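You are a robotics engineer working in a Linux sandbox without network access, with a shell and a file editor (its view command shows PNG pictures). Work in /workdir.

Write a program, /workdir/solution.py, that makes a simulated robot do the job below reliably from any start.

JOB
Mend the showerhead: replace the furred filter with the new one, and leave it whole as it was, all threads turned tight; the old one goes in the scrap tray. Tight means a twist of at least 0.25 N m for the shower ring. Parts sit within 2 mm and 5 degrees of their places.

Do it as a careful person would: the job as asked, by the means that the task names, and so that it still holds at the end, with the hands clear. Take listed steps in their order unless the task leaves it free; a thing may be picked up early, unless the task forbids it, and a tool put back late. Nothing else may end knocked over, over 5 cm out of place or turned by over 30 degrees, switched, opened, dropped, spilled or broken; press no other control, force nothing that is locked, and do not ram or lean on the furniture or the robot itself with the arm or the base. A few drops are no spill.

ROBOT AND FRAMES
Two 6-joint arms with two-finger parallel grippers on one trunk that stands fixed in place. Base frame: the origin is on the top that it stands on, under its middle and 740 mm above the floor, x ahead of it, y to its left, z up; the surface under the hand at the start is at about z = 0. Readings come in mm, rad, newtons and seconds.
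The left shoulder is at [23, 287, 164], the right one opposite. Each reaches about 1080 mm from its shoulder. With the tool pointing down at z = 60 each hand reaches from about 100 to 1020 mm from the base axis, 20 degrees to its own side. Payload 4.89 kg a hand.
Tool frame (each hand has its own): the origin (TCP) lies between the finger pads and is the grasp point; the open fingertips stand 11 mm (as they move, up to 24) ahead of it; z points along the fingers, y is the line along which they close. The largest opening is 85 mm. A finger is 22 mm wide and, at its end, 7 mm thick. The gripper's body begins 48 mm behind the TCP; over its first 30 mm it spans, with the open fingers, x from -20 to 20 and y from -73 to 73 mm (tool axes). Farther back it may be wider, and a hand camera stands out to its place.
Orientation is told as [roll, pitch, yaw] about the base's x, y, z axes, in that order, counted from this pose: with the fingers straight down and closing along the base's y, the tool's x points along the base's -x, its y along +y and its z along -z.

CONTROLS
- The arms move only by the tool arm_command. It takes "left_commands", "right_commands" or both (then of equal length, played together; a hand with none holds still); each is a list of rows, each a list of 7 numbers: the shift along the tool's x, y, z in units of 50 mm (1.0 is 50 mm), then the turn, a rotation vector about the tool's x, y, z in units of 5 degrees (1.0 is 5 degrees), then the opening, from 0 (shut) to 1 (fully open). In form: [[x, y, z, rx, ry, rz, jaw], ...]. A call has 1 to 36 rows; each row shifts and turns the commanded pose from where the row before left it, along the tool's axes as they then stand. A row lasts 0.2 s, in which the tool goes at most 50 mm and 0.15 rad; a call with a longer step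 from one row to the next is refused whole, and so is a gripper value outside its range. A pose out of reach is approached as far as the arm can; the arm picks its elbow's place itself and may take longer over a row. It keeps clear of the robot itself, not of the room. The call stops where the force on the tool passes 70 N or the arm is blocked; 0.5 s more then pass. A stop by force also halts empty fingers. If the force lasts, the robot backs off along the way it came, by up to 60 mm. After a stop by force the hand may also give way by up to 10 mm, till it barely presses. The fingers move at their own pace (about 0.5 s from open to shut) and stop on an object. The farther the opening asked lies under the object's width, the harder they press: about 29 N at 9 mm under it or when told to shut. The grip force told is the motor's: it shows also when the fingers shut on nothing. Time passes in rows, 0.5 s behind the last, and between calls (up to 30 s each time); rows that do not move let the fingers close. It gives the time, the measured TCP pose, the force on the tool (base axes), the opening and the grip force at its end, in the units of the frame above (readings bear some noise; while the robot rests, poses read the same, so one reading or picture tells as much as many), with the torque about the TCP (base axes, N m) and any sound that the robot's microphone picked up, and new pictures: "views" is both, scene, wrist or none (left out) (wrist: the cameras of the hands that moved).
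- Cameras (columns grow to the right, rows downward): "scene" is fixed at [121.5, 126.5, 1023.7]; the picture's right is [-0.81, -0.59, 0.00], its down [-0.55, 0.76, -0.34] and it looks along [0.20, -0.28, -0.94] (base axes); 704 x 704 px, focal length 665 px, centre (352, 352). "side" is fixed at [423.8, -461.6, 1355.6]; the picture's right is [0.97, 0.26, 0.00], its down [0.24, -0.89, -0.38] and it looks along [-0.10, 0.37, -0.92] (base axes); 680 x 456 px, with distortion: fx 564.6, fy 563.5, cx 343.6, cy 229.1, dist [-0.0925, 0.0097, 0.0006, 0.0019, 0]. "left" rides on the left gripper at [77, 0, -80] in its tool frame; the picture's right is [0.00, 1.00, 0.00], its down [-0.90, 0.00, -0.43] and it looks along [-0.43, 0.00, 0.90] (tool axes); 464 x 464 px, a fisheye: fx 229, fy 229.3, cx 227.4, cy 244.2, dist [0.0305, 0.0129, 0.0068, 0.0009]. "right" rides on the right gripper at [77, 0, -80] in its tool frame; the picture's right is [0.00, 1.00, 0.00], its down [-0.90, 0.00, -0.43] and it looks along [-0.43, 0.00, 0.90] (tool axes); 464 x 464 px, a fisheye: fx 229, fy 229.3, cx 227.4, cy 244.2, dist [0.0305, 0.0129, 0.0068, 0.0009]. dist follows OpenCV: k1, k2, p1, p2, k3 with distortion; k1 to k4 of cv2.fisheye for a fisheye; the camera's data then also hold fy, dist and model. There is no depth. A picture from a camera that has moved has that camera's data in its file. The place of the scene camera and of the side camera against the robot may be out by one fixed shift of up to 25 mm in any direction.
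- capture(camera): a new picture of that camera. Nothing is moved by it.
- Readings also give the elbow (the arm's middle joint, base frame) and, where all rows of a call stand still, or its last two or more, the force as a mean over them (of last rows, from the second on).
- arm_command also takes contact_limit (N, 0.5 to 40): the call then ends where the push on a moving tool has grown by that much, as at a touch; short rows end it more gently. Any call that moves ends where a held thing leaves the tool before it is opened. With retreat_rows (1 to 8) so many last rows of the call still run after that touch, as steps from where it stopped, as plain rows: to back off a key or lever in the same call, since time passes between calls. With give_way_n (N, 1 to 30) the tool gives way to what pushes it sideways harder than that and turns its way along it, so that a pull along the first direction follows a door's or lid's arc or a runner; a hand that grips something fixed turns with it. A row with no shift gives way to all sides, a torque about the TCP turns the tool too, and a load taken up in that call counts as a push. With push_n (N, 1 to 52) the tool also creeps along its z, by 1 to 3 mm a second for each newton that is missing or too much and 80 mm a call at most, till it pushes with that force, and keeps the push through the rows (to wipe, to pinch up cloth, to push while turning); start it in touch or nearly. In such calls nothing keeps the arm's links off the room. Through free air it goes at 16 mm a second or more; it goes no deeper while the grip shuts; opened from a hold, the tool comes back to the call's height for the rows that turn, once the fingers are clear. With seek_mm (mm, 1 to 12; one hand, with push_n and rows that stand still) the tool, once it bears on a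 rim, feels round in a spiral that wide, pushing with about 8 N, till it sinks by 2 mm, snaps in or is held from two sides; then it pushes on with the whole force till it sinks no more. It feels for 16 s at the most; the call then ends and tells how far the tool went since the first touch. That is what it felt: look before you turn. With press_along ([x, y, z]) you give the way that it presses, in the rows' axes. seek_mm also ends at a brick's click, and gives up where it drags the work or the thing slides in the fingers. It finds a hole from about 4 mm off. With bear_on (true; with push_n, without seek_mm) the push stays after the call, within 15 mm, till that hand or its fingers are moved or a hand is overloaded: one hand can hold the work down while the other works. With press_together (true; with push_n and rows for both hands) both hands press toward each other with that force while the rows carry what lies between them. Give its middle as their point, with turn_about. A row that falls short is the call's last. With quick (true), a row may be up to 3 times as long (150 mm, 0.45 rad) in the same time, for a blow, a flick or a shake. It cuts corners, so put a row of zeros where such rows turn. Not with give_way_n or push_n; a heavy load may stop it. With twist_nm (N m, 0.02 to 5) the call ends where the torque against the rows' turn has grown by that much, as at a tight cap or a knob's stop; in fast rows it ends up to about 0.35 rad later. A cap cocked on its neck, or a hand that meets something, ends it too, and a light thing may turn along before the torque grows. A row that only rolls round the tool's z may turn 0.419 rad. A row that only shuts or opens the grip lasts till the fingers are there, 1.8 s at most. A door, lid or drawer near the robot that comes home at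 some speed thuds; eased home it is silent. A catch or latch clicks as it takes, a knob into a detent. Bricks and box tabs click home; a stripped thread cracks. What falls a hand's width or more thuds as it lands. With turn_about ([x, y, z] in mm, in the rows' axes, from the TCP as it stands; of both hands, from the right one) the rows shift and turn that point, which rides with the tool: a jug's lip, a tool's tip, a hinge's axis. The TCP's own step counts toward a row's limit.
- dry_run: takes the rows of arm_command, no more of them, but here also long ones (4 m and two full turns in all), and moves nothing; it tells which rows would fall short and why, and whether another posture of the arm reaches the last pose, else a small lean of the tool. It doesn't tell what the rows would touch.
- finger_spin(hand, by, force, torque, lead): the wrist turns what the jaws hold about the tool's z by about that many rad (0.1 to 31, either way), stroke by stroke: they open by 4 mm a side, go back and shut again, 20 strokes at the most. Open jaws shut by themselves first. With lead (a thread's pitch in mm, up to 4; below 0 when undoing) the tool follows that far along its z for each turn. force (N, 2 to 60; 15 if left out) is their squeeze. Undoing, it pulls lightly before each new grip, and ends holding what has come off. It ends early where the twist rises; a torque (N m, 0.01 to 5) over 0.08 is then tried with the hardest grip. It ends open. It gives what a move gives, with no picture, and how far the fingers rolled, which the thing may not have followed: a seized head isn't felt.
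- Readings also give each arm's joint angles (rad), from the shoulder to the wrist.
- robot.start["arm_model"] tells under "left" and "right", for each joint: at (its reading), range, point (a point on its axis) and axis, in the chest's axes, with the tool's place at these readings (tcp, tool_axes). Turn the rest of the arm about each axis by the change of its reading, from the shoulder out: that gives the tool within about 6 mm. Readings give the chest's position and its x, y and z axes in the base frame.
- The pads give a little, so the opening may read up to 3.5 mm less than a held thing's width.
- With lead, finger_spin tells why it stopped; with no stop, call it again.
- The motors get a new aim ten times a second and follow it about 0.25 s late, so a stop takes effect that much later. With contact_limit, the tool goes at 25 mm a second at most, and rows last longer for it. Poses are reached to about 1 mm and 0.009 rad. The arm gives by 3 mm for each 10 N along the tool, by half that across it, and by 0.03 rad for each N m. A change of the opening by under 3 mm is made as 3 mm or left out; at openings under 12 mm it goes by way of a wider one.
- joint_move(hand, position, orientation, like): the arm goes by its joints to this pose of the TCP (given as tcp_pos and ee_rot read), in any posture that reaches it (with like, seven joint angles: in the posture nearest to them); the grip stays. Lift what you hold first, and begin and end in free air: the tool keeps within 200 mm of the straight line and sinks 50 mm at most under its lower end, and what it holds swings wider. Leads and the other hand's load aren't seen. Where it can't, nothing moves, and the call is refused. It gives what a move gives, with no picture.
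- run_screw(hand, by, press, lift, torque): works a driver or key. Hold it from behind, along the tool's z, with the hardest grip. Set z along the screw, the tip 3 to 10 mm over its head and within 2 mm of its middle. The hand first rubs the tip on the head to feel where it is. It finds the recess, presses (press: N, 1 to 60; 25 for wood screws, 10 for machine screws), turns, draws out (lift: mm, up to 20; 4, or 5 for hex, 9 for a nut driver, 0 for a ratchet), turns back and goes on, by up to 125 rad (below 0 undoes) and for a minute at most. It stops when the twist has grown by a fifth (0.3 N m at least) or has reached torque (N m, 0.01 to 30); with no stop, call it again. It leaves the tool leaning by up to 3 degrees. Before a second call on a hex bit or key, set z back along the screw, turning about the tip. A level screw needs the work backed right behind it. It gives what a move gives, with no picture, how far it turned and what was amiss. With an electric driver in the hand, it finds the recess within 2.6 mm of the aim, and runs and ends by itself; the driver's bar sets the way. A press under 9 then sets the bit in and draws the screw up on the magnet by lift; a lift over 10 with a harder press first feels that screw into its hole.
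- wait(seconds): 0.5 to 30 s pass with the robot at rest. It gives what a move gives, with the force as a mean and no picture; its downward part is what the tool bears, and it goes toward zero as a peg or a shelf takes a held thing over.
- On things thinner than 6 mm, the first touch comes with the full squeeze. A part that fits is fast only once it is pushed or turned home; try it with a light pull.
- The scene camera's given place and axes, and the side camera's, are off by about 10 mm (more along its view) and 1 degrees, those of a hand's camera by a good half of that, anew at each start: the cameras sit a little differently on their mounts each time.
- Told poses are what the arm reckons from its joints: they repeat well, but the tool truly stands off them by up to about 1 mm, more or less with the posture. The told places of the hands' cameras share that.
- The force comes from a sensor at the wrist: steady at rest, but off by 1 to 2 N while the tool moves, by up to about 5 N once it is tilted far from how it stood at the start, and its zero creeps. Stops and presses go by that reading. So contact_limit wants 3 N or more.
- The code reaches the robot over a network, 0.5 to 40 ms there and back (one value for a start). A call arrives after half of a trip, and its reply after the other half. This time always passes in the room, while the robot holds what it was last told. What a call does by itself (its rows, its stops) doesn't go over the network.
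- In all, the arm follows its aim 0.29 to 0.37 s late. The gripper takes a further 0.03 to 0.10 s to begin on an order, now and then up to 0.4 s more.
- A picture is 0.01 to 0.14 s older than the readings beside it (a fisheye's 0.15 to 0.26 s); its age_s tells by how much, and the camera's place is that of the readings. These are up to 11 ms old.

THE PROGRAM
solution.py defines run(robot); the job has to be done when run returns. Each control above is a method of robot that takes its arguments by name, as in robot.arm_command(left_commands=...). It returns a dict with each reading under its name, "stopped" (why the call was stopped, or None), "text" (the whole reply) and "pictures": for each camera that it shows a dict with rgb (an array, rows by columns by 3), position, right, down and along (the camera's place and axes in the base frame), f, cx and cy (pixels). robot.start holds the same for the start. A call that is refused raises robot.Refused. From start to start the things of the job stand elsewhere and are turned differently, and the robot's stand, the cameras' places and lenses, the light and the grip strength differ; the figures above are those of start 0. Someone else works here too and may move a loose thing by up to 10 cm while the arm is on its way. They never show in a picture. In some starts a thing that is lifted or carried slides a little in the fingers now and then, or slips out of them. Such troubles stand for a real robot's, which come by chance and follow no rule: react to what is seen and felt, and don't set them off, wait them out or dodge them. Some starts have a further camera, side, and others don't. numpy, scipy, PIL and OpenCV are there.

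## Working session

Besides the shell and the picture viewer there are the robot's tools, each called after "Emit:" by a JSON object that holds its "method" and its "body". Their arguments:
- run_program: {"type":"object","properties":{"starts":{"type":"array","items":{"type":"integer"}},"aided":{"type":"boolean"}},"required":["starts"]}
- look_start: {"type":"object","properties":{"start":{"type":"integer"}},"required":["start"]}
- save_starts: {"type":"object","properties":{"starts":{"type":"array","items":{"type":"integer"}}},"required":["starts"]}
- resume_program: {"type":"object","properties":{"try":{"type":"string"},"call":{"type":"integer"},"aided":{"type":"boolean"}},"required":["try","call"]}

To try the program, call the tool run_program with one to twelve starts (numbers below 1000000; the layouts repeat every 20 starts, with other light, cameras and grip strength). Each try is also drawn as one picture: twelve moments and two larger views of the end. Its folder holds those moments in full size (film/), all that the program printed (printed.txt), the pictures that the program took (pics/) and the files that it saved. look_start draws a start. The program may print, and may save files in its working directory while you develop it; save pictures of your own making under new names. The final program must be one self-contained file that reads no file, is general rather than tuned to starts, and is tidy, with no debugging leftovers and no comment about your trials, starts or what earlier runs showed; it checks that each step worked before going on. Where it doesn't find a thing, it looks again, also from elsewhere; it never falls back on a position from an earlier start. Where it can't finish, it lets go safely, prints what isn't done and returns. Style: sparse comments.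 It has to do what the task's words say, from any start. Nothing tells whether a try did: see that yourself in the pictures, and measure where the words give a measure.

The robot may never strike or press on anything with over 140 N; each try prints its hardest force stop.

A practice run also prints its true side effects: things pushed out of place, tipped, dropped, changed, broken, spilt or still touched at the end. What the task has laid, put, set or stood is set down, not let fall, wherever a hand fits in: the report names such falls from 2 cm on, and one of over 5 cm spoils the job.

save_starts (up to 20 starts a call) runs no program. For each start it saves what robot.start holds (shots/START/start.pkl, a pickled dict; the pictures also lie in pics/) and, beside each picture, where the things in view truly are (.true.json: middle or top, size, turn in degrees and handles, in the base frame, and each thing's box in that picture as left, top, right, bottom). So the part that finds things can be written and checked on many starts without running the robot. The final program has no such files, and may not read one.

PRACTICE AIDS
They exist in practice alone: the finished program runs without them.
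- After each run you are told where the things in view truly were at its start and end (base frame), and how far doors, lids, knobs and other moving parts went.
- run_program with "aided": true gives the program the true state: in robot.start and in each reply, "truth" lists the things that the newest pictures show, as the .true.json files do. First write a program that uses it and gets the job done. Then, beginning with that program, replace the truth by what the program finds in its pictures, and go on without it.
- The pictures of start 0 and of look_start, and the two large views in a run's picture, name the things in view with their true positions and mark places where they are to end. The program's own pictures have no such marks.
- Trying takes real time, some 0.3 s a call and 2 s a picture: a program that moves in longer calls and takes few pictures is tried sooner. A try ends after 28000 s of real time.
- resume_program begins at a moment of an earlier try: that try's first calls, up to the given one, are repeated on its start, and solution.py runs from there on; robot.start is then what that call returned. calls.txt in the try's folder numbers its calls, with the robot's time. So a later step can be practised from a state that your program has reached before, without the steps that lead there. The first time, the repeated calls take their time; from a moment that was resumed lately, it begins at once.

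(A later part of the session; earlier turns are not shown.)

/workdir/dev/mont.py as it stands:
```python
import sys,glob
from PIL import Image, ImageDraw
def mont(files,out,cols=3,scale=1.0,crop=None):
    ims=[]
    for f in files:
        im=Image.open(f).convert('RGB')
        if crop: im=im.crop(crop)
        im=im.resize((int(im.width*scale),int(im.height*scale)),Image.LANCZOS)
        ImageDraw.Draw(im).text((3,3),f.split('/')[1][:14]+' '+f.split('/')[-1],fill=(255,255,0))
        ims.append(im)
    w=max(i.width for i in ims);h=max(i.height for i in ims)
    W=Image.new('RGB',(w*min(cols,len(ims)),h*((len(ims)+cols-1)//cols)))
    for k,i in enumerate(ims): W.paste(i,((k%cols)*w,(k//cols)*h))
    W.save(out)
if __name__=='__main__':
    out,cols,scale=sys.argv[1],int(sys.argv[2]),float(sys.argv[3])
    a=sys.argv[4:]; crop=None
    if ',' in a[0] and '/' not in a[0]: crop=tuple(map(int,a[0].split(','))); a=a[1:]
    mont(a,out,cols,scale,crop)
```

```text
      plate2_touch spray plate rel [  0.9  -0.1 -23. ] tilt 0 w 40.8 stopped in row 5 (right hand): the force on the tool changed by as much as was a
plate2_touch t 188.8 p [301.1 -79.9  84. ] [0.003, -0.003, -0.002] w 40.8 F [ 0.2 -0.5  0.5] M [0.08 0.07 0.02] stopped in row 5 (right hand): the force on the tool changed by as much as was asked; the   
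      spray plate [301. -80.  58.] 8
      ring2_grip shower ring rel [  0.1   0.8 -15. ] tilt 0 w 57.2 
      ring2_lift shower ring rel [  0.2   0.7 -15.5] tilt 0 w 57.2 
      ring2_over shower ring rel [  0.   -0.1 -15.7] tilt 0 w 57.2 
      ring2_touch shower ring rel [ -0.2   0.  -15.3] tilt 3 w 57.2 stopped in row 8 (right hand): the force on the tool changed by as much as was a
ring2_touch t 208.3 p [300.2 -80.   77.3] [0.0, 0.005, 0.007] w 57.2 F [-0.3 -0.1  0.1] M [ 0.01 -0.03  0.02] stopped in row 8 (right hand): the force on the tool changed by as much as was asked; the   
spin t 274.7 p [299.3 -80.4  73.3] [-0.01, -0.002, -2.089] w 70.8 F [-0.3 -0.4 -0.3] M [ 0.07 -0.02  0.02]  17.802 
[299. -80.  51.]

start 7: the program ran to its end; ended at 280 s after 73 calls; force stops 0; side effects: none; picture: runs/006_start7/film.png
truly, at the start (base frame, mm): filter middle [225.0, -40.0, 21.0], turned 161.0 degrees; spray plate middle [300.0, -80.0, 55.0], turned -90.0 degrees; shower ring middle [300.0, -80.0, 50.0], turned -90.0 degrees; scrap top [380.0, 190.0, 16.0], turned -90.0 degrees; showerhead leaflet middle [631.0, 4.0, 133.0], turned -92.0 degrees; scrap tray middle [380.0, 190.0, 23.0], turned -90.0 degrees; blue work board middle [350.0, -50.0, 16.0], turned -90.0 degrees; letter box door of flat 7 middle [262.0, -646.0, 267.0], turned to 0.0 degrees (shut 0.0, open 88.0); letter flap of flat 7 middle [262.0, -646.0, 300.0], turned to -0.0 degrees (shut 0.0, open 80.0); showerhead middle [300.0, -4.0, 32.0], turned -90.0 degrees; letter box door of flat 5 middle [262.0, -646.0, 392.0], turned to 0.0 degrees (shut 0.0, open 88.0)
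truly, at the end (base frame, mm): filter middle [299.0, -80.0, 43.0], turned 161.0 degrees; spray plate middle [299.0, -80.0, 55.0], turned -91.0 degrees; shower ring middle [299.0, -80.0, 50.0], turned 158.0 degrees; furred filter middle [381.0, 191.0, 25.0], turned -90.0 degrees; scrap top [380.0, 190.0, 16.0], turned -90.0 degrees; showerhead middle [299.0, -4.0, 32.0], turned -90.0 degrees; blue work board middle [350.0, -50.0, 16.0], turned -90.0 degrees; scrap tray middle [380.0, 190.0, 23.0], turned -90.0 degrees; showerhead leaflet middle [631.0, 4.0, 133.0], turned -92.0 degrees
truly, parts that move: letter box door of flat 7 turns from 0 (shut) to 88 (open) degrees: 0 at the start, 0 to 0 on the way, 0 at the end; letter flap of flat 7 turns from 0 (shut) to 80 (open) degrees: -0 at the start, -0 to -0 on the way, -0 at the end; letter box door of flat 5 turns from 0 (shut) to 88 (open) degrees: 0 at the start, 0 to 0 on the way, 0 at the end
0. -80.  21.] 0
      old_grip furred filter rel [  0.4  -0.2 -27. ] tilt 0 w 12.0 
      old_lift furred filter rel [  0.2   0.2 -27.1] tilt 0 w 12.0 
      old_over furred filter rel [  0.5   0.6 -26.8] tilt 0 w 12.0 
      old_touch furred filter rel [  0.2   0.6 -26.8] tilt 0 w 12.0 stopped in row 20 (right hand): the force on the tool changed by as much as was 
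old_touch t 146.7 p [380.8 190.4  51.8] [0.003, 0.0, 0.0] w 12.0 F [-0.3  0.6  0.5] M [-0.05 -0.07  0.  ] stopped in row 20 (right hand): the force on the tool changed by as much as was asked; the  
      furred filter [381. 191.  25.] 0
      new_grip filter rel [  1.1   0.5 -26. ] tilt 0 w 12.0 
      new_lift filter rel [  1.3   0.8 -26.1] tilt 0 w 12.0 
      new_over filter rel [  1.2  -0.2 -26. ] tilt 0 w 12.0 
      new_touch filter rel [  1.    0.1 -26.3] tilt 1 w 12.0 stopped in row 5 (right hand): the force on the tool changed by as much as was a
new_touch t 169.3 p [299.  -80.1  85.3] [-0.004, 0.002, 0.0] w 12.0 F [-0.2 -0.5 -0.2] M [-0.01 -0.03  0.01] stopped in row 5 (right hand): the force on the tool changed by as much as was asked; the   
      filter [300. -80.  43.] 0
      plate2_grip spray plate rel [ -0.8   0.1 -23.2] tilt 0 w 40.8 
      plate2_lift spray plate rel [ -0.4   0.3 -23.6] tilt 0 w 40.8 
      plate2_over spray plate rel [ -0.3   0.  -23.2] tilt 0 w 40.8 
      plate2_touch spray plate rel [ -0.3   0.  -23.4] tilt 0 w 40.8 stopped in row 8 (right hand): the force on the tool changed by as much as was a
plate2_touch t 187.6 p [300.3 -80.   78.4] [0.005, 0.001, 0.0] w 40.8 F [0.  0.2 0.2] M [ 0.01 -0.05  0.01] stopped in row 8 (right hand): the force on the tool changed by as much as was asked; the   
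      spray plate [300. -80.  55.] 0
      ring2_grip shower ring rel [  0.7   0.4 -15. ] tilt 0 w 57.2 
      ring2_lift shower ring rel [  0.8   0.5 -15.7] tilt 0 w 57.2 
      ring2_over shower ring rel [ -0.1  -0.2 -15.4] tilt 0 w 57.2 
      ring2_touch shower ring rel [  0.2  -0.1 -15.9] tilt 0 w 57.2 stopped in row 9 (right hand): the force on the tool changed by as much as was a
ring2_touch t 207.2 p [299.8 -79.9  74.9] [-0.002, -0.006, 0.0] w 57.2 F [0.  0.5 0.2] M [-0.06 -0.05  0.01] stopped in row 9 (right hand): the force on the tool changed by as much as was asked; the   
spin t 278.0 p [298.9 -80.3  69.8] [-0.014, -0.007, 0.918] w 71.6 F [-0.1  0.1 -0.6] M [ 0.02 -0.01 -0.03] the twist at the wrist rose to the torque asked for 14.504 
[299. -80.  50.]

start 8: the program ran to its end; ended at 278 s after 74 calls; force stops 0; side effects: none; picture: runs/006_start8/film.png
truly, at the start (base frame, mm): filter middle [182.0, -72.0, 21.0], turned -57.0 degrees; spray plate middle [250.0, -80.0, 55.0], turned -90.0 degrees; shower ring middle [250.0, -80.0, 50.0], turned -90.0 degrees; scrap top [330.0, 190.0, 16.0], turned -90.0 degrees; showerhead leaflet middle [596.0, -129.0, 133.0], turned -89.0 degrees; scrap tray middle [330.0, 190.0, 23.0], turned -90.0 degrees; blue work board middle [300.0, -50.0, 16.0], turned -90.0 degrees; showerhead middle [250.0, -4.0, 32.0], turned -90.0 degrees
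truly, at the end (base frame, mm): filter middle [249.0, -76.0, 43.0], turned -88.0 degrees; spray plate middle [250.0, -75.0, 55.0], turned -89.0 degrees; shower ring middle [250.0, -76.0, 50.0], turned 155.0 degrees; furred filter middle [328.0, 191.0, 25.0], turned -90.0 degrees; scrap top [330.0, 190.0, 16.0], turned -90.0 degrees; showerhead middle [250.0, 0.0, 32.0], turned -90.0 degrees; blue work board middle [300.0, -50.0, 16.0], turned -90.0 degrees; scrap tray middle [330.0, 190.0, 23.0], turned -90.0 degrees; showerhead leaflet middle [596.0, -129.0, 133.0], turned -89.0 degrees
tilt 0 w 12.0 
      old_lift furred filter rel [ -0.4   0.2 -26.8] tilt 0 w 12.0 
      old_over furred filter rel [ -0.7   0.1 -27. ] tilt 0 w 12.0 
      old_touch furred filter rel [ -0.9   0.8 -26.8] tilt 0 w 12.0 stopped in row 20 (right hand): the force on the tool changed by as much as was 
old_touch t 144.6 p [328.9 190.2  51.8] [0.003, 0.002, -0.005] w 12.0 F [-0.2  0.  -0.1] M [ 0.02 -0.06  0.01] stopped in row 20 (right hand): the force on the tool changed by as much as was asked; the  
      furred filter [328. 191.  25.] 0
      new_grip filter rel [ -0.7   0.8 -25.1] tilt 0 w 11.6 
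      new_lift filter rel [ -0.4  -0.3 -25.3] tilt 0 w 11.6 
      new_over filter rel [ -0.3   0.5 -25.2] tilt 0 w 11.6 
      new_touch filter rel [ -0.8   0.5 -25.3] tilt 0 w 11.6 stopped in row 12 (right hand): the force on the tool changed by as much as was 
new_touch t 167.8 p [250.8 -79.5  68.3] [-0.003, -0.002, 0.006] w 11.6 F [-0.4  0.1  0.5] M [-0.02 -0.05  0.01] stopped in row 12 (right hand): the force on the tool changed by as much as was asked; the  
      filter [250. -77.  43.] 0
      plate2_grip spray plate rel [ -0.1   0.2 -23.1] tilt 0 w 40.7 
      plate2_lift spray plate rel [ -1.1   0.2 -22.9] tilt 0 w 40.7 
      plate2_over spray plate rel [ -0.9   0.4 -23. ] tilt 0 w 40.7 
      plate2_touch spray plate rel [ -1.    0.4 -23.1] tilt 0 w 40.7 stopped in row 5 (right hand): the force on the tool changed by as much as was a
plate2_touch t 185.4 p [250.  -76.4  84.1] [0.002, -0.004, -0.005] w 40.7 F [0.2 0.  0.2] M [0.02 0.   0.01] stopped in row 5 (right hand): the force on the tool changed by as much as was asked; the   
      spray plate [250. -76.  55.] 0
MOVED shower ring [ 361. -189.   20.] [ 413. -151.   20.]
      ring2_grip shower ring rel [ -0.1   0.  -15. ] tilt 0 w 57.5 
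      ring2_lift shower ring rel [  0.1   0.3 -15.5] tilt 0 w 57.5 
      ring2_over shower ring rel [ -0.3   0.1 -15.1] tilt 0 w 57.5 
      ring2_touch shower ring rel [ -0.6   0.2 -15.7] tilt 0 w 57.5 stopped in row 9 (right hand): the force on the tool changed by as much as was a
ring2_touch t 206.6 p [249.6 -76.2  74.7] [-0.002, 0.0, 0.005] w 57.5 F [-0.1 -0.3  0.4] M [ 0.02 -0.03  0.01] stopped in row 9 (right hand): the force on the tool changed by as much as was asked; the   
spin t 275.6 p [248.  -77.1  72.2] [-0.017, -0.009, 0.871] w 71.3 F [-0.2 -0.3 -0.3] M [ 0.03 -0.03  0.  ] the twist at the wrist rose to the torque asked for 14.521 
[250. -76.  50.]

start 9: the program ran to its end; ended at 267 s after 73 calls; force stops 0; side effects: none; picture: runs/006_start9/film.png
truly, at the start (base frame, mm): filter middle [218.0, -96.0, 21.0], turned 123.0 degrees; spray plate middle [300.0, -30.0, 55.0], turned -90.0 degrees; shower ring middle [300.0, -30.0, 50.0], turned -90.0 degrees; scrap top [380.0, 240.0, 16.0], turned -90.0 degrees; showerhead leaflet middle [636.0, 25.0, 133.0], turned -89.0 degrees; scrap tray middle [380.0, 240.0, 23.0], turned -90.0 degrees
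truly, at the end (base frame, mm): filter middle [299.0, -31.0, 43.0], turned 122.0 degrees; spray plate middle [299.0, -31.0, 55.0], turned -90.0 degrees; shower ring middle [300.0, -30.0, 50.0], turned -91.0 degrees; furred filter middle [379.0, 241.0, 25.0], turned -90.0 degrees; scrap top [380.0, 240.0, 16.0], turned -90.0 degrees; showerhead middle [299.0, 46.0, 32.0], turned -90.0 degrees; blue work board middle [350.0, 0.0, 16.0], turned -90.0 degrees; scrap tray middle [380.0, 240.0, 23.0], turned -90.0 degrees; showerhead leaflet middle [636.0, 25.0, 133.0], turned -89.0 degrees
 plate [410. -30.  21.] 0
      old_grip furred filter rel [ -0.1  -0.1 -27.3] tilt 0 w 12.0 
      old_lift furred filter rel [  0.3   0.2 -26.9] tilt 0 w 12.0 
      old_over furred filter rel [  0.4   0.3 -27.6] tilt 0 w 12.0 
      old_touch furred filter rel [  0.3   0.5 -27.3] tilt 0 w 12.0 stopped in row 19 (right hand): the force on the tool changed by as much as was 
old_touch t 144.0 p [378.7 240.5  52.3] [0.001, 0.0, -0.002] w 12.0 F [0.4 0.1 1. ] M [0.   0.05 0.02] stopped in row 19 (right hand): the force on the tool changed by as much as was asked; the  
      furred filter [379. 241.  25.] 0
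      new_grip filter rel [ -0.7   0.1 -25. ] tilt 0 w 11.6 
      new_lift filter rel [ -0.6   0.3 -25.6] tilt 0 w 11.6 
      new_over filter rel [ -1.3  -0.1 -25.6] tilt 0 w 11.6 
      new_touch filter rel [ -1.1   0.  -25.4] tilt 0 w 11.6 stopped in row 5 (right hand): the force on the tool changed by as much as was a
new_touch t 166.6 p [300.1 -30.   84.4] [0.0, 0.001, -0.002] w 11.6 F [0.3 0.  0. ] M [-0.02 -0.01  0.01] stopped in row 5 (right hand): the force on the tool changed by as much as was asked; the   
      filter [300. -31.  43.] 0
      plate2_grip spray plate rel [ -1.1  -0.5 -23.4] tilt 0 w 40.8 
      plate2_lift spray plate rel [ -0.6  -0.2 -22.9] tilt 0 w 40.8 
      plate2_over spray plate rel [ -1.1   0.4 -24.2] tilt 0 w 40.8 
      plate2_touch spray plate rel [ -0.3   0.  -23.3] tilt 0 w 40.8 stopped in row 8 (right hand): the force on the tool changed by as much as was a
plate2_touch t 184.6 p [300.3 -31.   78.3] [0.0, 0.002, 0.007] w 40.8 F [0.3 0.4 0.9] M [-0.01  0.01  0.02] stopped in row 8 (right hand): the force on the tool changed by as much as was asked; the   
      spray plate [300. -31.  55.] 0
      ring2_grip shower ring rel [  0.4   0.3 -15.1] tilt 0 w 57.2 
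      ring2_lift shower ring rel [ -0.5   0.6 -15. ] tilt 0 w 57.2 
      ring2_over shower ring rel [ -0.5   0.2 -15.2] tilt 0 w 57.2 
      ring2_touch shower ring rel [  0.1  -0.2 -15.8] tilt 0 w 57.2 stopped in row 11 (right hand): the force on the tool changed by as much as was 
ring2_touch t 204.4 p [299.9 -30.8  69.8] [-0.002, -0.004, 0.0] w 57.2 F [0.1 0.3 1.2] M [-0.04  0.    0.01] stopped in row 11 (right hand): the force on the tool changed by as much as was asked; the  
spin t 265.4 p [298.7 -31.2  65. ] [-0.01, -0.012, 0.695] w 71.6 F [0.3 0.4 0.1] M [-0.07  0.04 -0.01] the twist at the wrist rose to the torque asked for 12.619 
[300. -30.  50.]

start 10: the program ran to its end; ended at 274 s after 73 calls; force stops 0; side effects: none; picture: runs/006_start10/film.png
truly, at the start (base frame, mm): filter middle [273.0, -189.0, 21.0], turned 142.0 degrees; spray plate middle [300.0, -80.0, 55.0], turned -90.0 degrees; shower ring middle [300.0, -80.0, 50.0], turned -90.0 degrees; scrap top [380.0, 190.0, 16.0], turned -90.0 degrees; scrap tray middle [380.0, 190.0, 23.0], turned -90.0 degrees; showerhead leaflet middle [634.0, -77.0, 133.0], turned -91.0 degrees; showerhead middle [300.0, -4.0, 32.0], turned -90.0 degrees; letter box door of flat 7 middle [262.0, -646.0, 267.0], turned to 0.0 degrees (shut 0.0, open 88.0); blue work board middle [350.0, -50.0, 16.0], turned -90.0 degrees
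truly, at the end (base frame, mm): filter middle [299.0, -77.0, 43.0], turned 130.0 degrees; spray plate middle [299.0, -78.0, 55.0], turned -92.0 degrees; shower ring middle [299.0, -77.0, 50.0], turned 148.0 degrees; furred filter middle [379.0, 190.0, 25.0], turned -90.0 degrees; scrap top [380.0, 190.0, 16.0], turned -90.0 degrees; showerhead middle [300.0, -1.0, 32.0], turned -90.0 degrees; blue work board middle [350.0, -50.0, 16.0], turned -90.0 degrees; scrap tray middle [380.0, 190.0, 23.0], turned -90.0 degrees; showerhead leaflet middle [634.0, -77.0, 133.0], turned -91.0 degrees
truly, parts that move: letter box door of flat 7 turns from 0 (shut) to 88 (open) degrees: 0 at the start, 0 to 0 on the way, 0 at the end
late [409. -80.  21.] 0
      old_grip furred filter rel [  0.2  -0.5 -27.4] tilt 0 w 12.0 
      old_lift furred filter rel [  0.2  -0.6 -27.1] tilt 1 w 12.0 
      old_over furred filter rel [ -0.5  -0.4 -26.8] tilt 1 w 12.0 
      old_touch furred filter rel [ -0.4  -0.6 -27.1] tilt 0 w 12.0 stopped in row 19 (right hand): the force on the tool changed by as much as was 
old_touch t 143.1 p [379.4 190.6  52.1] [-0.004, 0.002, -0.003] w 12.0 F [ 0.2 -0.9  1.1] M [ 0.12 -0.01  0.  ] stopped in row 19 (right hand): the force on the tool changed by as much as was asked; the  
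      furred filter [379. 190.  25.] 0
      new_grip filter rel [ -0.9   0.2 -24.7] tilt 0 w 12.0 
      new_lift filter rel [ -1.    0.5 -24.5] tilt 0 w 12.0 
      new_over filter rel [ -0.7   0.1 -24.7] tilt 0 w 12.0 
      new_touch filter rel [ -0.6   0.1 -24.7] tilt 0 w 12.0 stopped in row 11 (right hand): the force on the tool changed by as much as was 
new_touch t 166.5 p [300.6 -80.1  67.7] [0.003, -0.007, 0.004] w 12.0 F [0.4 0.  0.8] M [0.   0.04 0.01] stopped in row 11 (right hand): the force on the tool changed by as much as was asked; the  
      filter [300. -78.  43.] 0
      plate2_grip spray plate rel [  0.3   0.2 -22.9] tilt 0 w 40.7 
      plate2_lift spray plate rel [  0.7   0.3 -22.5] tilt 0 w 40.7 
      plate2_over spray plate rel [  1.1  -0.3 -22.4] tilt 0 w 40.7 
      plate2_touch spray plate rel [  0.6  -0.1 -22.8] tilt 0 w 40.7 stopped in row 8 (right hand): the force on the tool changed by as much as was a
plate2_touch t 184.7 p [299.4 -77.9  77.8] [-0.003, 0.0, -0.005] w 40.7 F [0.2 0.1 1. ] M [0.   0.02 0.  ] stopped in row 8 (right hand): the force on the tool changed by as much as was asked; the   
      spray plate [300. -78.  55.] 0
      ring2_grip shower ring rel [ -0.9  -0.2 -14.2] tilt 0 w 57.3 
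      ring2_lift shower ring rel [ -1.7  -0.1 -15.3] tilt 0 w 57.3 
      ring2_over shower ring rel [ -1.3  -0.1 -14.7] tilt 0 w 57.3 
      ring2_touch shower ring rel [ -1.7  -0.1 -14.3] tilt 0 w 57.3 stopped in row 9 (right hand): the force on the tool changed by as much as was a
ring2_touch t 203.7 p [300.7 -77.9  74.3] [0.0, 0.003, 0.005] w 57.3 F [ 0.2 -0.6  0.4] M [0.11 0.03 0.  ] stopped in row 9 (right hand): the force on the tool changed by as much as was asked; the   
spin t 272.7 p [298.7 -78.1  69.1] [0.009, 0.0, 0.747] w 71.5 F [ 0.9 -0.5 -0.1] M [0.06 0.13 0.  ] the twist at the wrist rose to the torque asked for 14.696 
[299. -77.  50.]

start 11: the program ran to its end; ended at 278 s after 109 calls; force stops 0; side effects: none; picture: runs/006_start11/film.png
truly, at the start (base frame, mm): filter middle [196.0, -251.0, 21.0], turned -53.0 degrees; spray plate middle [300.0, -80.0, 55.0], turned -90.0 degrees; shower ring middle [300.0, -80.0, 50.0], turned -90.0 degrees; scrap top [380.0, 190.0, 16.0], turned -90.0 degrees; showerhead leaflet middle [628.0, -61.0, 133.0], turned -90.0 degrees; scrap tray middle [380.0, 190.0, 23.0], turned -90.0 degrees; letter flap of flat 7 middle [262.0, -646.0, 300.0], turned to -0.0 degrees (shut 0.0, open 80.0); letter box door of flat 7 middle [262.0, -646.0, 267.0], turned to 0.0 degrees (shut 0.0, open 88.0); letter box door of flat 5 middle [262.0, -646.0, 392.0], turned to 0.0 degrees (shut 0.0, open 88.0); blue work board middle [350.0, -50.0, 16.0], turned -90.0 degrees; showerhead middle [300.0, -4.0, 32.0], turned -90.0 degrees; letter flap of flat 5 middle [262.0, -646.0, 425.0], turned to -0.0 degrees (shut 0.0, open 80.0)
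truly, at the end (base frame, mm): filter middle [196.0, -251.0, 21.0], turned -53.0 degrees; spray plate middle [411.0, -81.0, 21.0], turned -90.0 degrees; shower ring middle [410.0, -190.0, 20.0], turned -80.0 degrees; furred filter middle [380.0, 190.0, 25.0], turned -90.0 degrees; scrap top [380.0, 190.0, 16.0], turned -90.0 degrees; blue work board middle [350.0, -50.0, 16.0], turned -90.0 degrees; showerhead middle [300.0, -4.0, 32.0], turned -90.0 degrees; showerhead leaflet middle [628.0, -61.0, 133.0], turned -90.0 degrees; scrap tray middle [380.0, 190.0, 23.0], turned -90.0 degrees
truly, parts that move: letter flap of flat 7 turns from 0 (shut) to 80 (open) degrees: -0 at the start, -0 to -0 on the way, -0 at the end; letter box door of flat 7 turns from 0 (shut) to 88 (open) degrees: 0 at the start, 0 to 0 on the way, 0 at the end; letter box door of flat 5 turns from 0 (shut) to 88 (open) degrees: 0 at the start, 0 to 0 on the way, 0 at the end; letter flap of flat 5 turns from 0 (shut) to 80 (open) degrees: -0 at the start, -0 to -0 on the way, -0 at the end
190.  25.] 0
      new_grip filter rel [ -0.5  -0.9 -82.6] tilt 0 w 0.0 
      new_lift filter rel [  -0.3   -0.9 -127.3] tilt 0 w 0.0 
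      new_over filter rel [-104.7 -171.9 -126.9] tilt 0 w 0.0 
LOST filter [ 196. -251.   21.] 0
      new_grip filter rel [ -1.2  -0.4 -82.1] tilt 0 w 0.0 
      new_lift filter rel [  -0.8   -0.6 -126.9] tilt 0 w 0.0 
      new_over filter rel [-105.5 -171.5 -126.2] tilt 0 w 0.0 
LOST filter [ 196. -251.   21.] 0
      new_grip filter rel [ -1.9  -0.3 -82. ] tilt 0 w 0.0 
      new_lift filter rel [  -1.3   -0.3 -127.2] tilt 0 w 0.0 
      new_over filter rel [-106.  -171.5 -126.6] tilt 0 w 0.0 
LOST filter [ 196. -251.   21.] 0
      plate2_grip spray plate rel [ -2.5  -0.8 -78. ] tilt 0 w 28.0 
      plate2_lift spray plate rel [  -1.7   -0.7 -125.9] tilt 0 w 28.0 
      plate2_over spray plate rel [ 212.   170.1 -126.1] tilt 0 w 28.0 
LOST spray plate [411. -81.  21.] 0
      plate2_grip spray plate rel [ -3.   -0.2 -77. ] tilt 0 w 28.0 
      plate2_lift spray plate rel [-2.500e+00 -1.000e-01 -1.252e+02] tilt 0 w 28.0 
      plate2_over spray plate rel [ 211.9  171.  -125.8] tilt 0 w 28.0 
LOST spray plate [411. -81.  21.] 0
      plate2_grip spray plate rel [ -3.7   0.9 -77.1] tilt 0 w 28.0 
      plate2_lift spray plate rel [  -3.4    0.8 -124.9] tilt 0 w 28.0 
      plate2_over spray plate rel [ 211.3  171.5 -125.7] tilt 0 w 28.0 
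LOST spray plate [411. -81.  21.] 0
      ring2_grip shower ring rel [ -4.5   1.7 -69. ] tilt 0 w 44.8 
      ring2_lift shower ring rel [  -4.3    1.8 -125.5] tilt 0 w 44.8 
      ring2_over shower ring rel [  -5.  -107.5 -125.7] tilt 0 w 44.8 
LOST ring [ 410. -190.   20.] 0
      ring2_grip shower ring rel [ -4.2   1.8 -67.8] tilt 0 w 44.8 
      ring2_lift shower ring rel [  -4.4    1.5 -124.4] tilt 0 w 44.8 
      ring2_over shower ring rel [  -5.3 -107.6 -124.7] tilt 0 w 44.8 
LOST ring [ 410. -190.   20.] 0
      ring2_grip shower ring rel [ -5.2   2.1 -67.7] tilt 0 w 44.8 
      ring2_lift shower ring rel [  -4.7    2.1 -124.1] tilt 0 w 44.8 
      ring2_over shower ring rel [  -5.5 -107.4 -124.2] tilt 0 w 44.8 
LOST ring [ 410. -190.   20.] 0
      ring2_touch shower ring rel [  -5.5 -107.1  -93.9] tilt 0 w 44.8 
ring2_touch t 274.1 p [415.5 -82.9 113.9] [0.0, 0.003, 0.003] w 44.8 F [ 0.3 -0.3 -0.1] M [0.03 0.03 0.01]   
spin t 276.6 p [415.5 -82.9 113.8] [0.0, 0.003, 0.003] w 0.0 F [ 0.3 -0.3 -0.1] M [0.03 0.04 0.02] the jaws are shut, and hold nothing 0.0 
[ 410. -190.   20.]

start 12: the program ran to its end; ended at 161 s after 46 calls; force stops 0; side effects: none; picture: runs/006_start12/film.png
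truly, at the start (base frame, mm): filter middle [85.0, -137.0, 19.0], turned -96.0 degrees; spray plate middle [200.0, -30.0, 55.0], turned -90.0 degrees; shower ring middle [200.0, -30.0, 50.0], turned -90.0 degrees; scrap top [280.0, 240.0, 16.0], turned -90.0 degrees; showerhead leaflet middle [541.0, -12.0, 133.0], turned -91.0 degrees; scrap tray middle [280.0, 240.0, 23.0], turned -90.0 degrees
truly, at the end (base frame, mm): filter middle [85.0, -137.0, 19.0], turned -96.0 degrees; spray plate middle [310.0, -30.0, 21.0], turned -90.0 degrees; shower ring middle [309.0, -140.0, 20.0], turned -70.0 degrees; furred filter middle [280.0, 240.0, 25.0], turned -90.0 degrees; scrap top [280.0, 240.0, 16.0], turned -90.0 degrees; showerhead middle [200.0, 46.0, 32.0], turned -90.0 degrees; blue work board middle [250.0, 0.0, 16.0], turned -90.0 degrees; scrap tray middle [280.0, 240.0, 23.0], turned -90.0 degrees; showerhead leaflet middle [541.0, -12.0, 133.0], turned -91.0 degrees
ring0_grip t 37.1 p [199.8 -29.7  65.5] [0.0, 0.002, 0.0] w 58.1 F [-0.4 -0.2 -0.3] M [-0.14  0.04  0.02]   
spin t 88.8 p [200.6 -30.6  74.5] [-0.018, 0.012, -2.796] w 58.1 F [ 0.   0.  -0.8] M [ 0.   -0.01 -0.03] it has come off its thread and is still held -12.915 
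      ring1_lift shower ring rel [ -0.5   0.2 -14.8] tilt 1 w 58.1 
      ring1_over shower ring rel [ -0.2   0.  -14.7] tilt 1 w 58.1 
      ring1_touch shower ring rel [ -0.9  -0.1 -15.2] tilt 1 w 58.1 stopped in row 25 (right hand): the force on the tool changed by as much as was 
ring1_touch t 98.6 p [ 309.9 -139.9   35.2] [0.002, -0.002, -2.796] w 58.1 F [ 0.2 -0.2  0.4] M [0.05 0.04 0.01] stopped in row 25 (right hand): the force on the tool changed by as much as was asked; the  
      shower ring [ 309. -140.   20.] 0
      plate1_grip spray plate rel [ -0.3  -0.3 -23. ] tilt 0 w 40.7 
      plate1_lift spray plate rel [ -0.2  -0.2 -23.3] tilt 0 w 40.7 
      plate1_over spray plate rel [  0.    0.3 -23. ] tilt 0 w 40.7 
      plate1_touch spray plate rel [ -0.4   0.1 -23.1] tilt 0 w 40.7 stopped in row 23 (right hand): the force on the tool changed by as much as was 
plate1_touch t 123.9 p [310.4 -30.1  44.1] [0.002, -0.002, 0.0] w 40.7 F [ 0.  -0.3  0.6] M [ 0.05 -0.02 -0.01] stopped in row 23 (right hand): the force on the tool changed by as much as was asked; the  
      spray plate [310. -30.  21.] 0
      old_grip furred filter rel [  0.    0.1 -27.4] tilt 0 w 11.8 
      old_lift furred filter rel [  0.2   0.2 -28. ] tilt 0 w 11.8 
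      old_over furred filter rel [  0.7  -0.2 -28.2] tilt 0 w 11.8 
      old_touch furred filter rel [  0.5   0.6 -28. ] tilt 0 w 11.8 stopped in row 19 (right hand): the force on the tool changed by as much as was 
old_touch t 147.3 p [279.5 240.4  53. ] [0.002, -0.004, 0.0] w 11.8 F [0.3 0.3 0.5] M [-0.01  0.04  0.02] stopped in row 19 (right hand): the force on the tool changed by as much as was asked; the  
      furred filter [280. 240.  25.] 0
```

```bash
cd /workdir
ls runs/006_start11 | head; cat > dev/lg.py <<'EOF'
import pickle,cv2,numpy as np,glob
def load(d):
    L=pickle.load(open(f'/workdir/runs/{d}/log.pkl','rb'))
    return L
def pic(e):
    c=dict(next(iter(e['pics'].values()))); c['rgb']=cv2.imdecode(c['rgb'],1); return c
def truth(e,n):
    for t in e.get('truth',[]):
        if t['name']==n: return t
def extra(e):
    return ' | '.join(l for l in e['text'].split('\n') if not l.startswith(('t:','left_','right_','chest','right joints','left joints')))
EOF
cd dev; python3 -c "
from lg import *
L=load('006_start11')
for i,e in enumerate(L):
    if 42<i<52 or i==62: print(i,e['tag'],e['p'],e['right_joint angles'],extra(e)[:330])
import re
for s in [0,2,3,4,5,6,7,8,9,10,11,12]:
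    L=load(f'006_start{s}')
    X=set(re.sub(r'[-\d.]+','#',extra(e))[:150] for e in L)
    print(s,[ (round(e['fingers rolled'],1),e['strokes']) for e in L if e['tag']=='spin'], [x for x in X if x and 'changed by as much' not in x and 'fingers rolled' not in x], max(e.get('right_grasp_force',0) for e in L))
"
```

```text
calls.txt
film
film.png
log.pkl
pics
printed.txt
solution.py
43  [299.8 -79.7 105.1] [0.628, -0.033, 0.0, 2.269, 2.234, 1.569, 0.625] 
44 new_high [ 196.5 -250.4  105.7] [0.229, -0.794, 0.0, 2.66, 1.864, 1.571, 0.225] 
45 new_hover [ 196.1 -250.6  104.4] [0.229, -0.792, 0.0, 2.663, 1.868, 1.571, 0.225] right hand out of reach, approached as far as the arm can: row 1 (row 1: the arm would meet the robot's body; short by 27.0 mm and 0.0 rad)
46 new_down [ 196.5 -250.1  103.6] [0.229, -0.792, 0.0, 2.665, 1.873, 1.571, 0.225] right hand out of reach, approached as far as the arm can: row 2 (row 2: the arm would meet the robot's body; short by 4.0 mm and 0.0 rad)
47 new_grip [ 196.5 -250.1  103.6] [0.229, -0.792, 0.0, 2.665, 1.873, 1.571, 0.225] 
48 new_lift [ 196.3 -250.1  148.3] [0.23, -0.838, 0.0, 2.557, 1.717, 1.571, 0.225] 
49 new_over [300.7 -79.1 147.9] [0.628, -0.103, 0.0, 2.199, 2.094, 1.569, 0.625] 
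50  [300.5 -79.1 161.4] [0.628, -0.122, 0.0, 2.176, 2.054, 1.569, 0.625] 
51 new_high [ 196.6 -250.6  161.6] [0.227, -0.846, 0.0, 2.524, 1.677, 1.569, 0.223] 
62 new_lift [ 197.3 -250.7  148.2] [0.225, -0.836, 0.0, 2.557, 1.719, 1.569, 0.222] 
0 [(-12.7, 5), (17.6, 7)] [] 29.2
2 [(-12.7, 5), (14.5, 8)] [] 23.5
3 [(-12.7, 5), (14.5, 8)] [] 40.4
4 [(-12.9, 5), (17.5, 7)] [] 33.4
5 [(-12.7, 5), (15.0, 8)] [] 27.3
6 [(-12.7, 5), (17.8, 7)] [] 42.6
7 [(-12.7, 5), (14.5, 8)] [] 33.4
8 [(-12.7, 5), (14.5, 8)] [] 39.2
9 [(-12.7, 5), (12.6, 7)] [] 23.1
10 [(-12.7, 5), (14.7, 8)] [] 24.6
11 [(-12.7, 5), (0.0, 0)] ["right hand out of reach, approached as far as the arm can: row # (row #: the arm would meet the robot's body; short by # mm and # rad)"] 43.3
12 [(-12.9, 5)] ['stops so far: #', 'the left wrist leant on something, up to # N | stops so far: #', 'the right forearm leant on something, up to # N | hardest press of base, trunk or arm so far: # N | stops so far: # | stopped in row # (right hand): t'] 37.5
```

```bash
cd /workdir/dev; python3 -c "
from lg import *
L=load('006_start12')
last=''
for i,e in enumerate(L):
    x=extra(e)
    if 'leant' in x or i<3: print(i,e['tag'],e['t'],e['p'],e.get('left_tcp_pos'),e['right_elbow'],e['left_elbow'],x[:300])
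"; grep -n -i -e leant -e press ../runs/006_start12/printed.txt | head -3; ls ../runs/006_start12/film; cd ..; python3 dev/mont.py /tmp/a.png 3 0.65 runs/006_start12/film/0[012]* shots/12/pics/000_side.png shots/12/pics/000_scene.png shots/12/pics/000_left.png
```

```text
0 start 0.0 [ 582.  -281.8  304.5] [517.7, 216.4, 303.6] [92.9, -412.9, 588.1] [52.9, 414.0, 589.0] 
1 survey 5.4 [330.1 -49.6 300.3] [433.1, 312.5, 484.6] [13.9, -444.9, 586.0] [-37.1, 405.9, 577.9] the left wrist leant on something, up to 6 N | stops so far: 1
2 cal 7.5 [199.6 -29.7 189.8] [433.1, 312.4, 484.5] [10.9, -470.0, 583.1] [-37.1, 405.9, 577.9] stops so far: 1
43 tilted 158.6 [130.2 -98.4 120.9] [433.2, 312.4, 484.5] [-24.8, -523.3, 568.0] [-37.1, 405.9, 577.9] the right forearm leant on something, up to 95 N | hardest press of base, trunk or arm so far: 49 N | stops so far: 2 | stopped in row 6 (right hand): the arm was blocked (forearm on something outside); the commanded pose is now the measured one
44 tilted 160.1 [ 124.3 -107.7  121.2] [433.0, 311.9, 484.5] [-33.0, -533.1, 562.9] [-37.1, 405.9, 577.9] the right forearm leant on something, up to 64 N | hardest press of base, trunk or arm so far: 58 N | stops so far: 3 | stopped in row 5 (right hand): the arm was blocked (forearm on something outside); the commanded pose is now the measured one
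45 tilted 161.2 [ 123.6 -109.8  120.3] [433.0, 311.9, 484.5] [-33.1, -534.0, 563.0] [-37.1, 405.9, 577.9] the right forearm leant on something, up to 75 N | hardest press of base, trunk or arm so far: 72 N | stops so far: 4 | stopped in row 3 (right hand): the arm was blocked (forearm on something outside); the commanded pose is now the measured one
00_0s.png
01_5s.png
02_20s.png
03_26s.png
04_33s.png
05_99s.png
06_110s.png
07_124s.png
08_132s.png
09_139s.png
10_156s.png
11_161s.png
```

View /tmp/a.png

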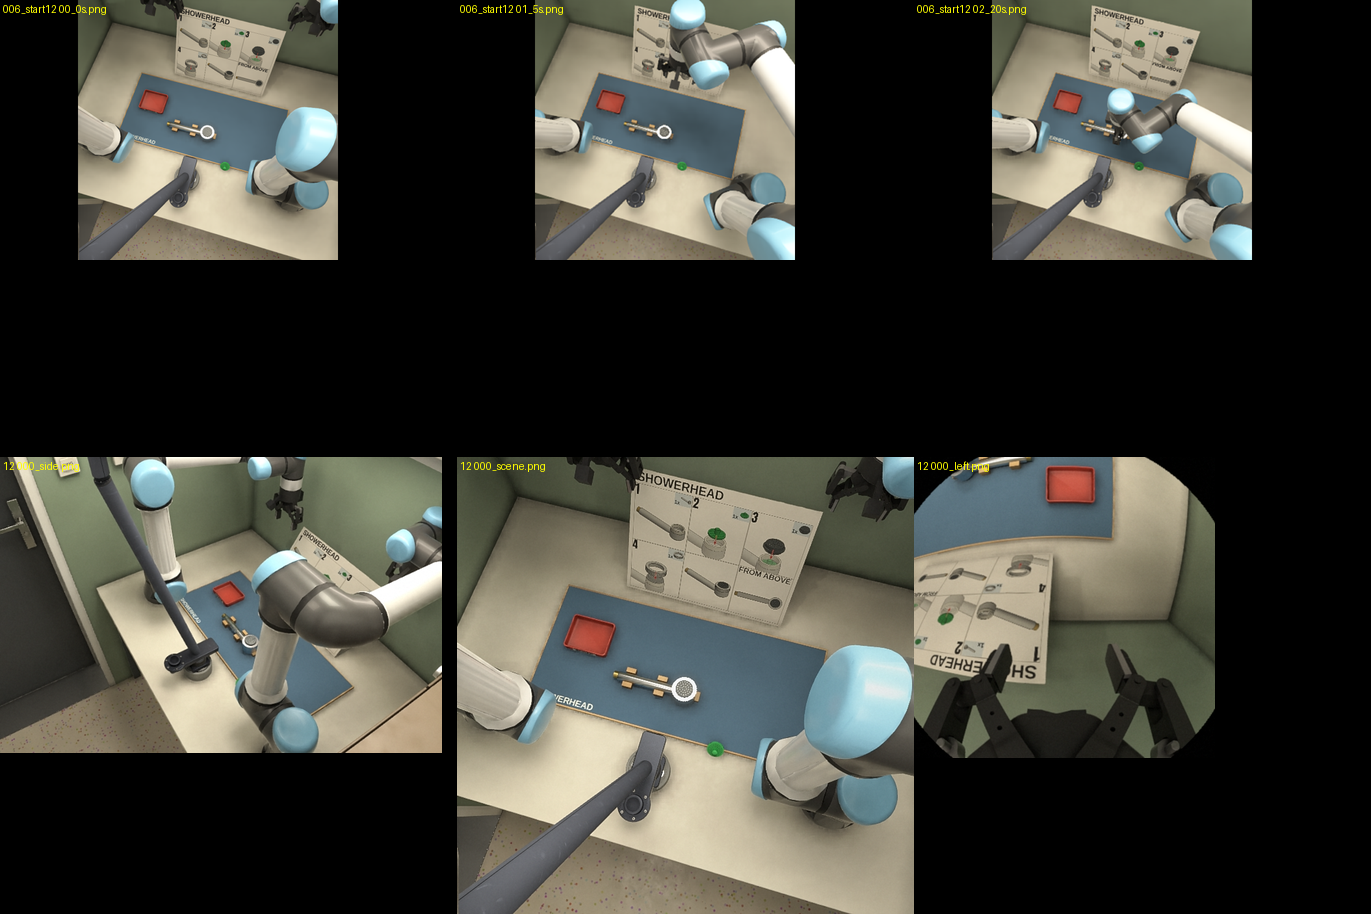

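```bash
cd /workdir
cd dev; python3 -c "
from lg import *
for s in [0,2,3,4,5,6,7,8,9,10,11,12]:
    L=load(f'006_start{s}')
    o=[]
    for e in L:
        t=e['tag']
        if t.endswith(('_lift','_over')):
            n={'ring':'shower ring','plat':'spray plate','old_':'furred filter','new_':'filter'}[t[:4]]
            T=truth(e,n)
            if T: 
                r=np.array(T['centre'])-e['p']
                if np.hypot(r[0],r[1])>1.6 or T['tilt']>1 and s!=11: o.append((t,r.round(1).tolist(),T['tilt']))
    if s!=11: print(s,o, [ (e['tag'],float(e['p'][2])) for e in L if e['tag'] in('old_down','ring2_touch')])
import sys
from PIL import Image
W=np.zeros((4*232,6*232,3),np.uint8)
k=0
for s in [0,3,5,7,9,10,11,12]:
    L=load(f'006_start{s}')
    C=[e for e in L if e['tag']=='cal']
    for i in (1,2,5):
        c=pic(C[i]); P=np.array(truth(C[i],'shower ring')['centre'])-c['position']
        q=np.array([P@c['right'],P@c['down'],P@c['along']]); th=np.arctan2(np.hypot(*q[:2]),q[2]); u=np.array([c['cx'],c['cy']])+c['f']*th*q[:2]/np.hypot(*q[:2])
        im=cv2.getRectSubPix(c['rgb'],(130,130),tuple(map(float,u))); W[k//6*232:k//6*232+232,k%6*232:k%6*232+232]=cv2.resize(im,(232,232),interpolation=cv2.INTER_CUBIC); k+=1
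Image.fromarray(W).save('/tmp/a.png')
"
```

```text
0 [] [('old_down', 70.2), ('ring2_touch', 73.5)]
2 [] [('old_down', 70.4), ('ring2_touch', 74.7)]
3 [] [('old_down', 70.0), ('ring2_touch', 75.3)]
4 [] [('old_down', 70.8), ('ring2_touch', 74.4)]
5 [] [('old_down', 70.2), ('ring2_touch', 74.6)]
6 [] [('old_down', 70.0), ('ring2_touch', 77.3)]
7 [] [('old_down', 69.9), ('ring2_touch', 74.9)]
8 [] [('old_down', 70.0), ('ring2_touch', 74.7)]
9 [] [('old_down', 70.3), ('ring2_touch', 69.8)]
10 [('ring2_lift', [-1.7, -0.1, -15.3], 0)] [('old_down', 70.3), ('ring2_touch', 74.3)]
12 [] [('old_down', 70.4)]
```

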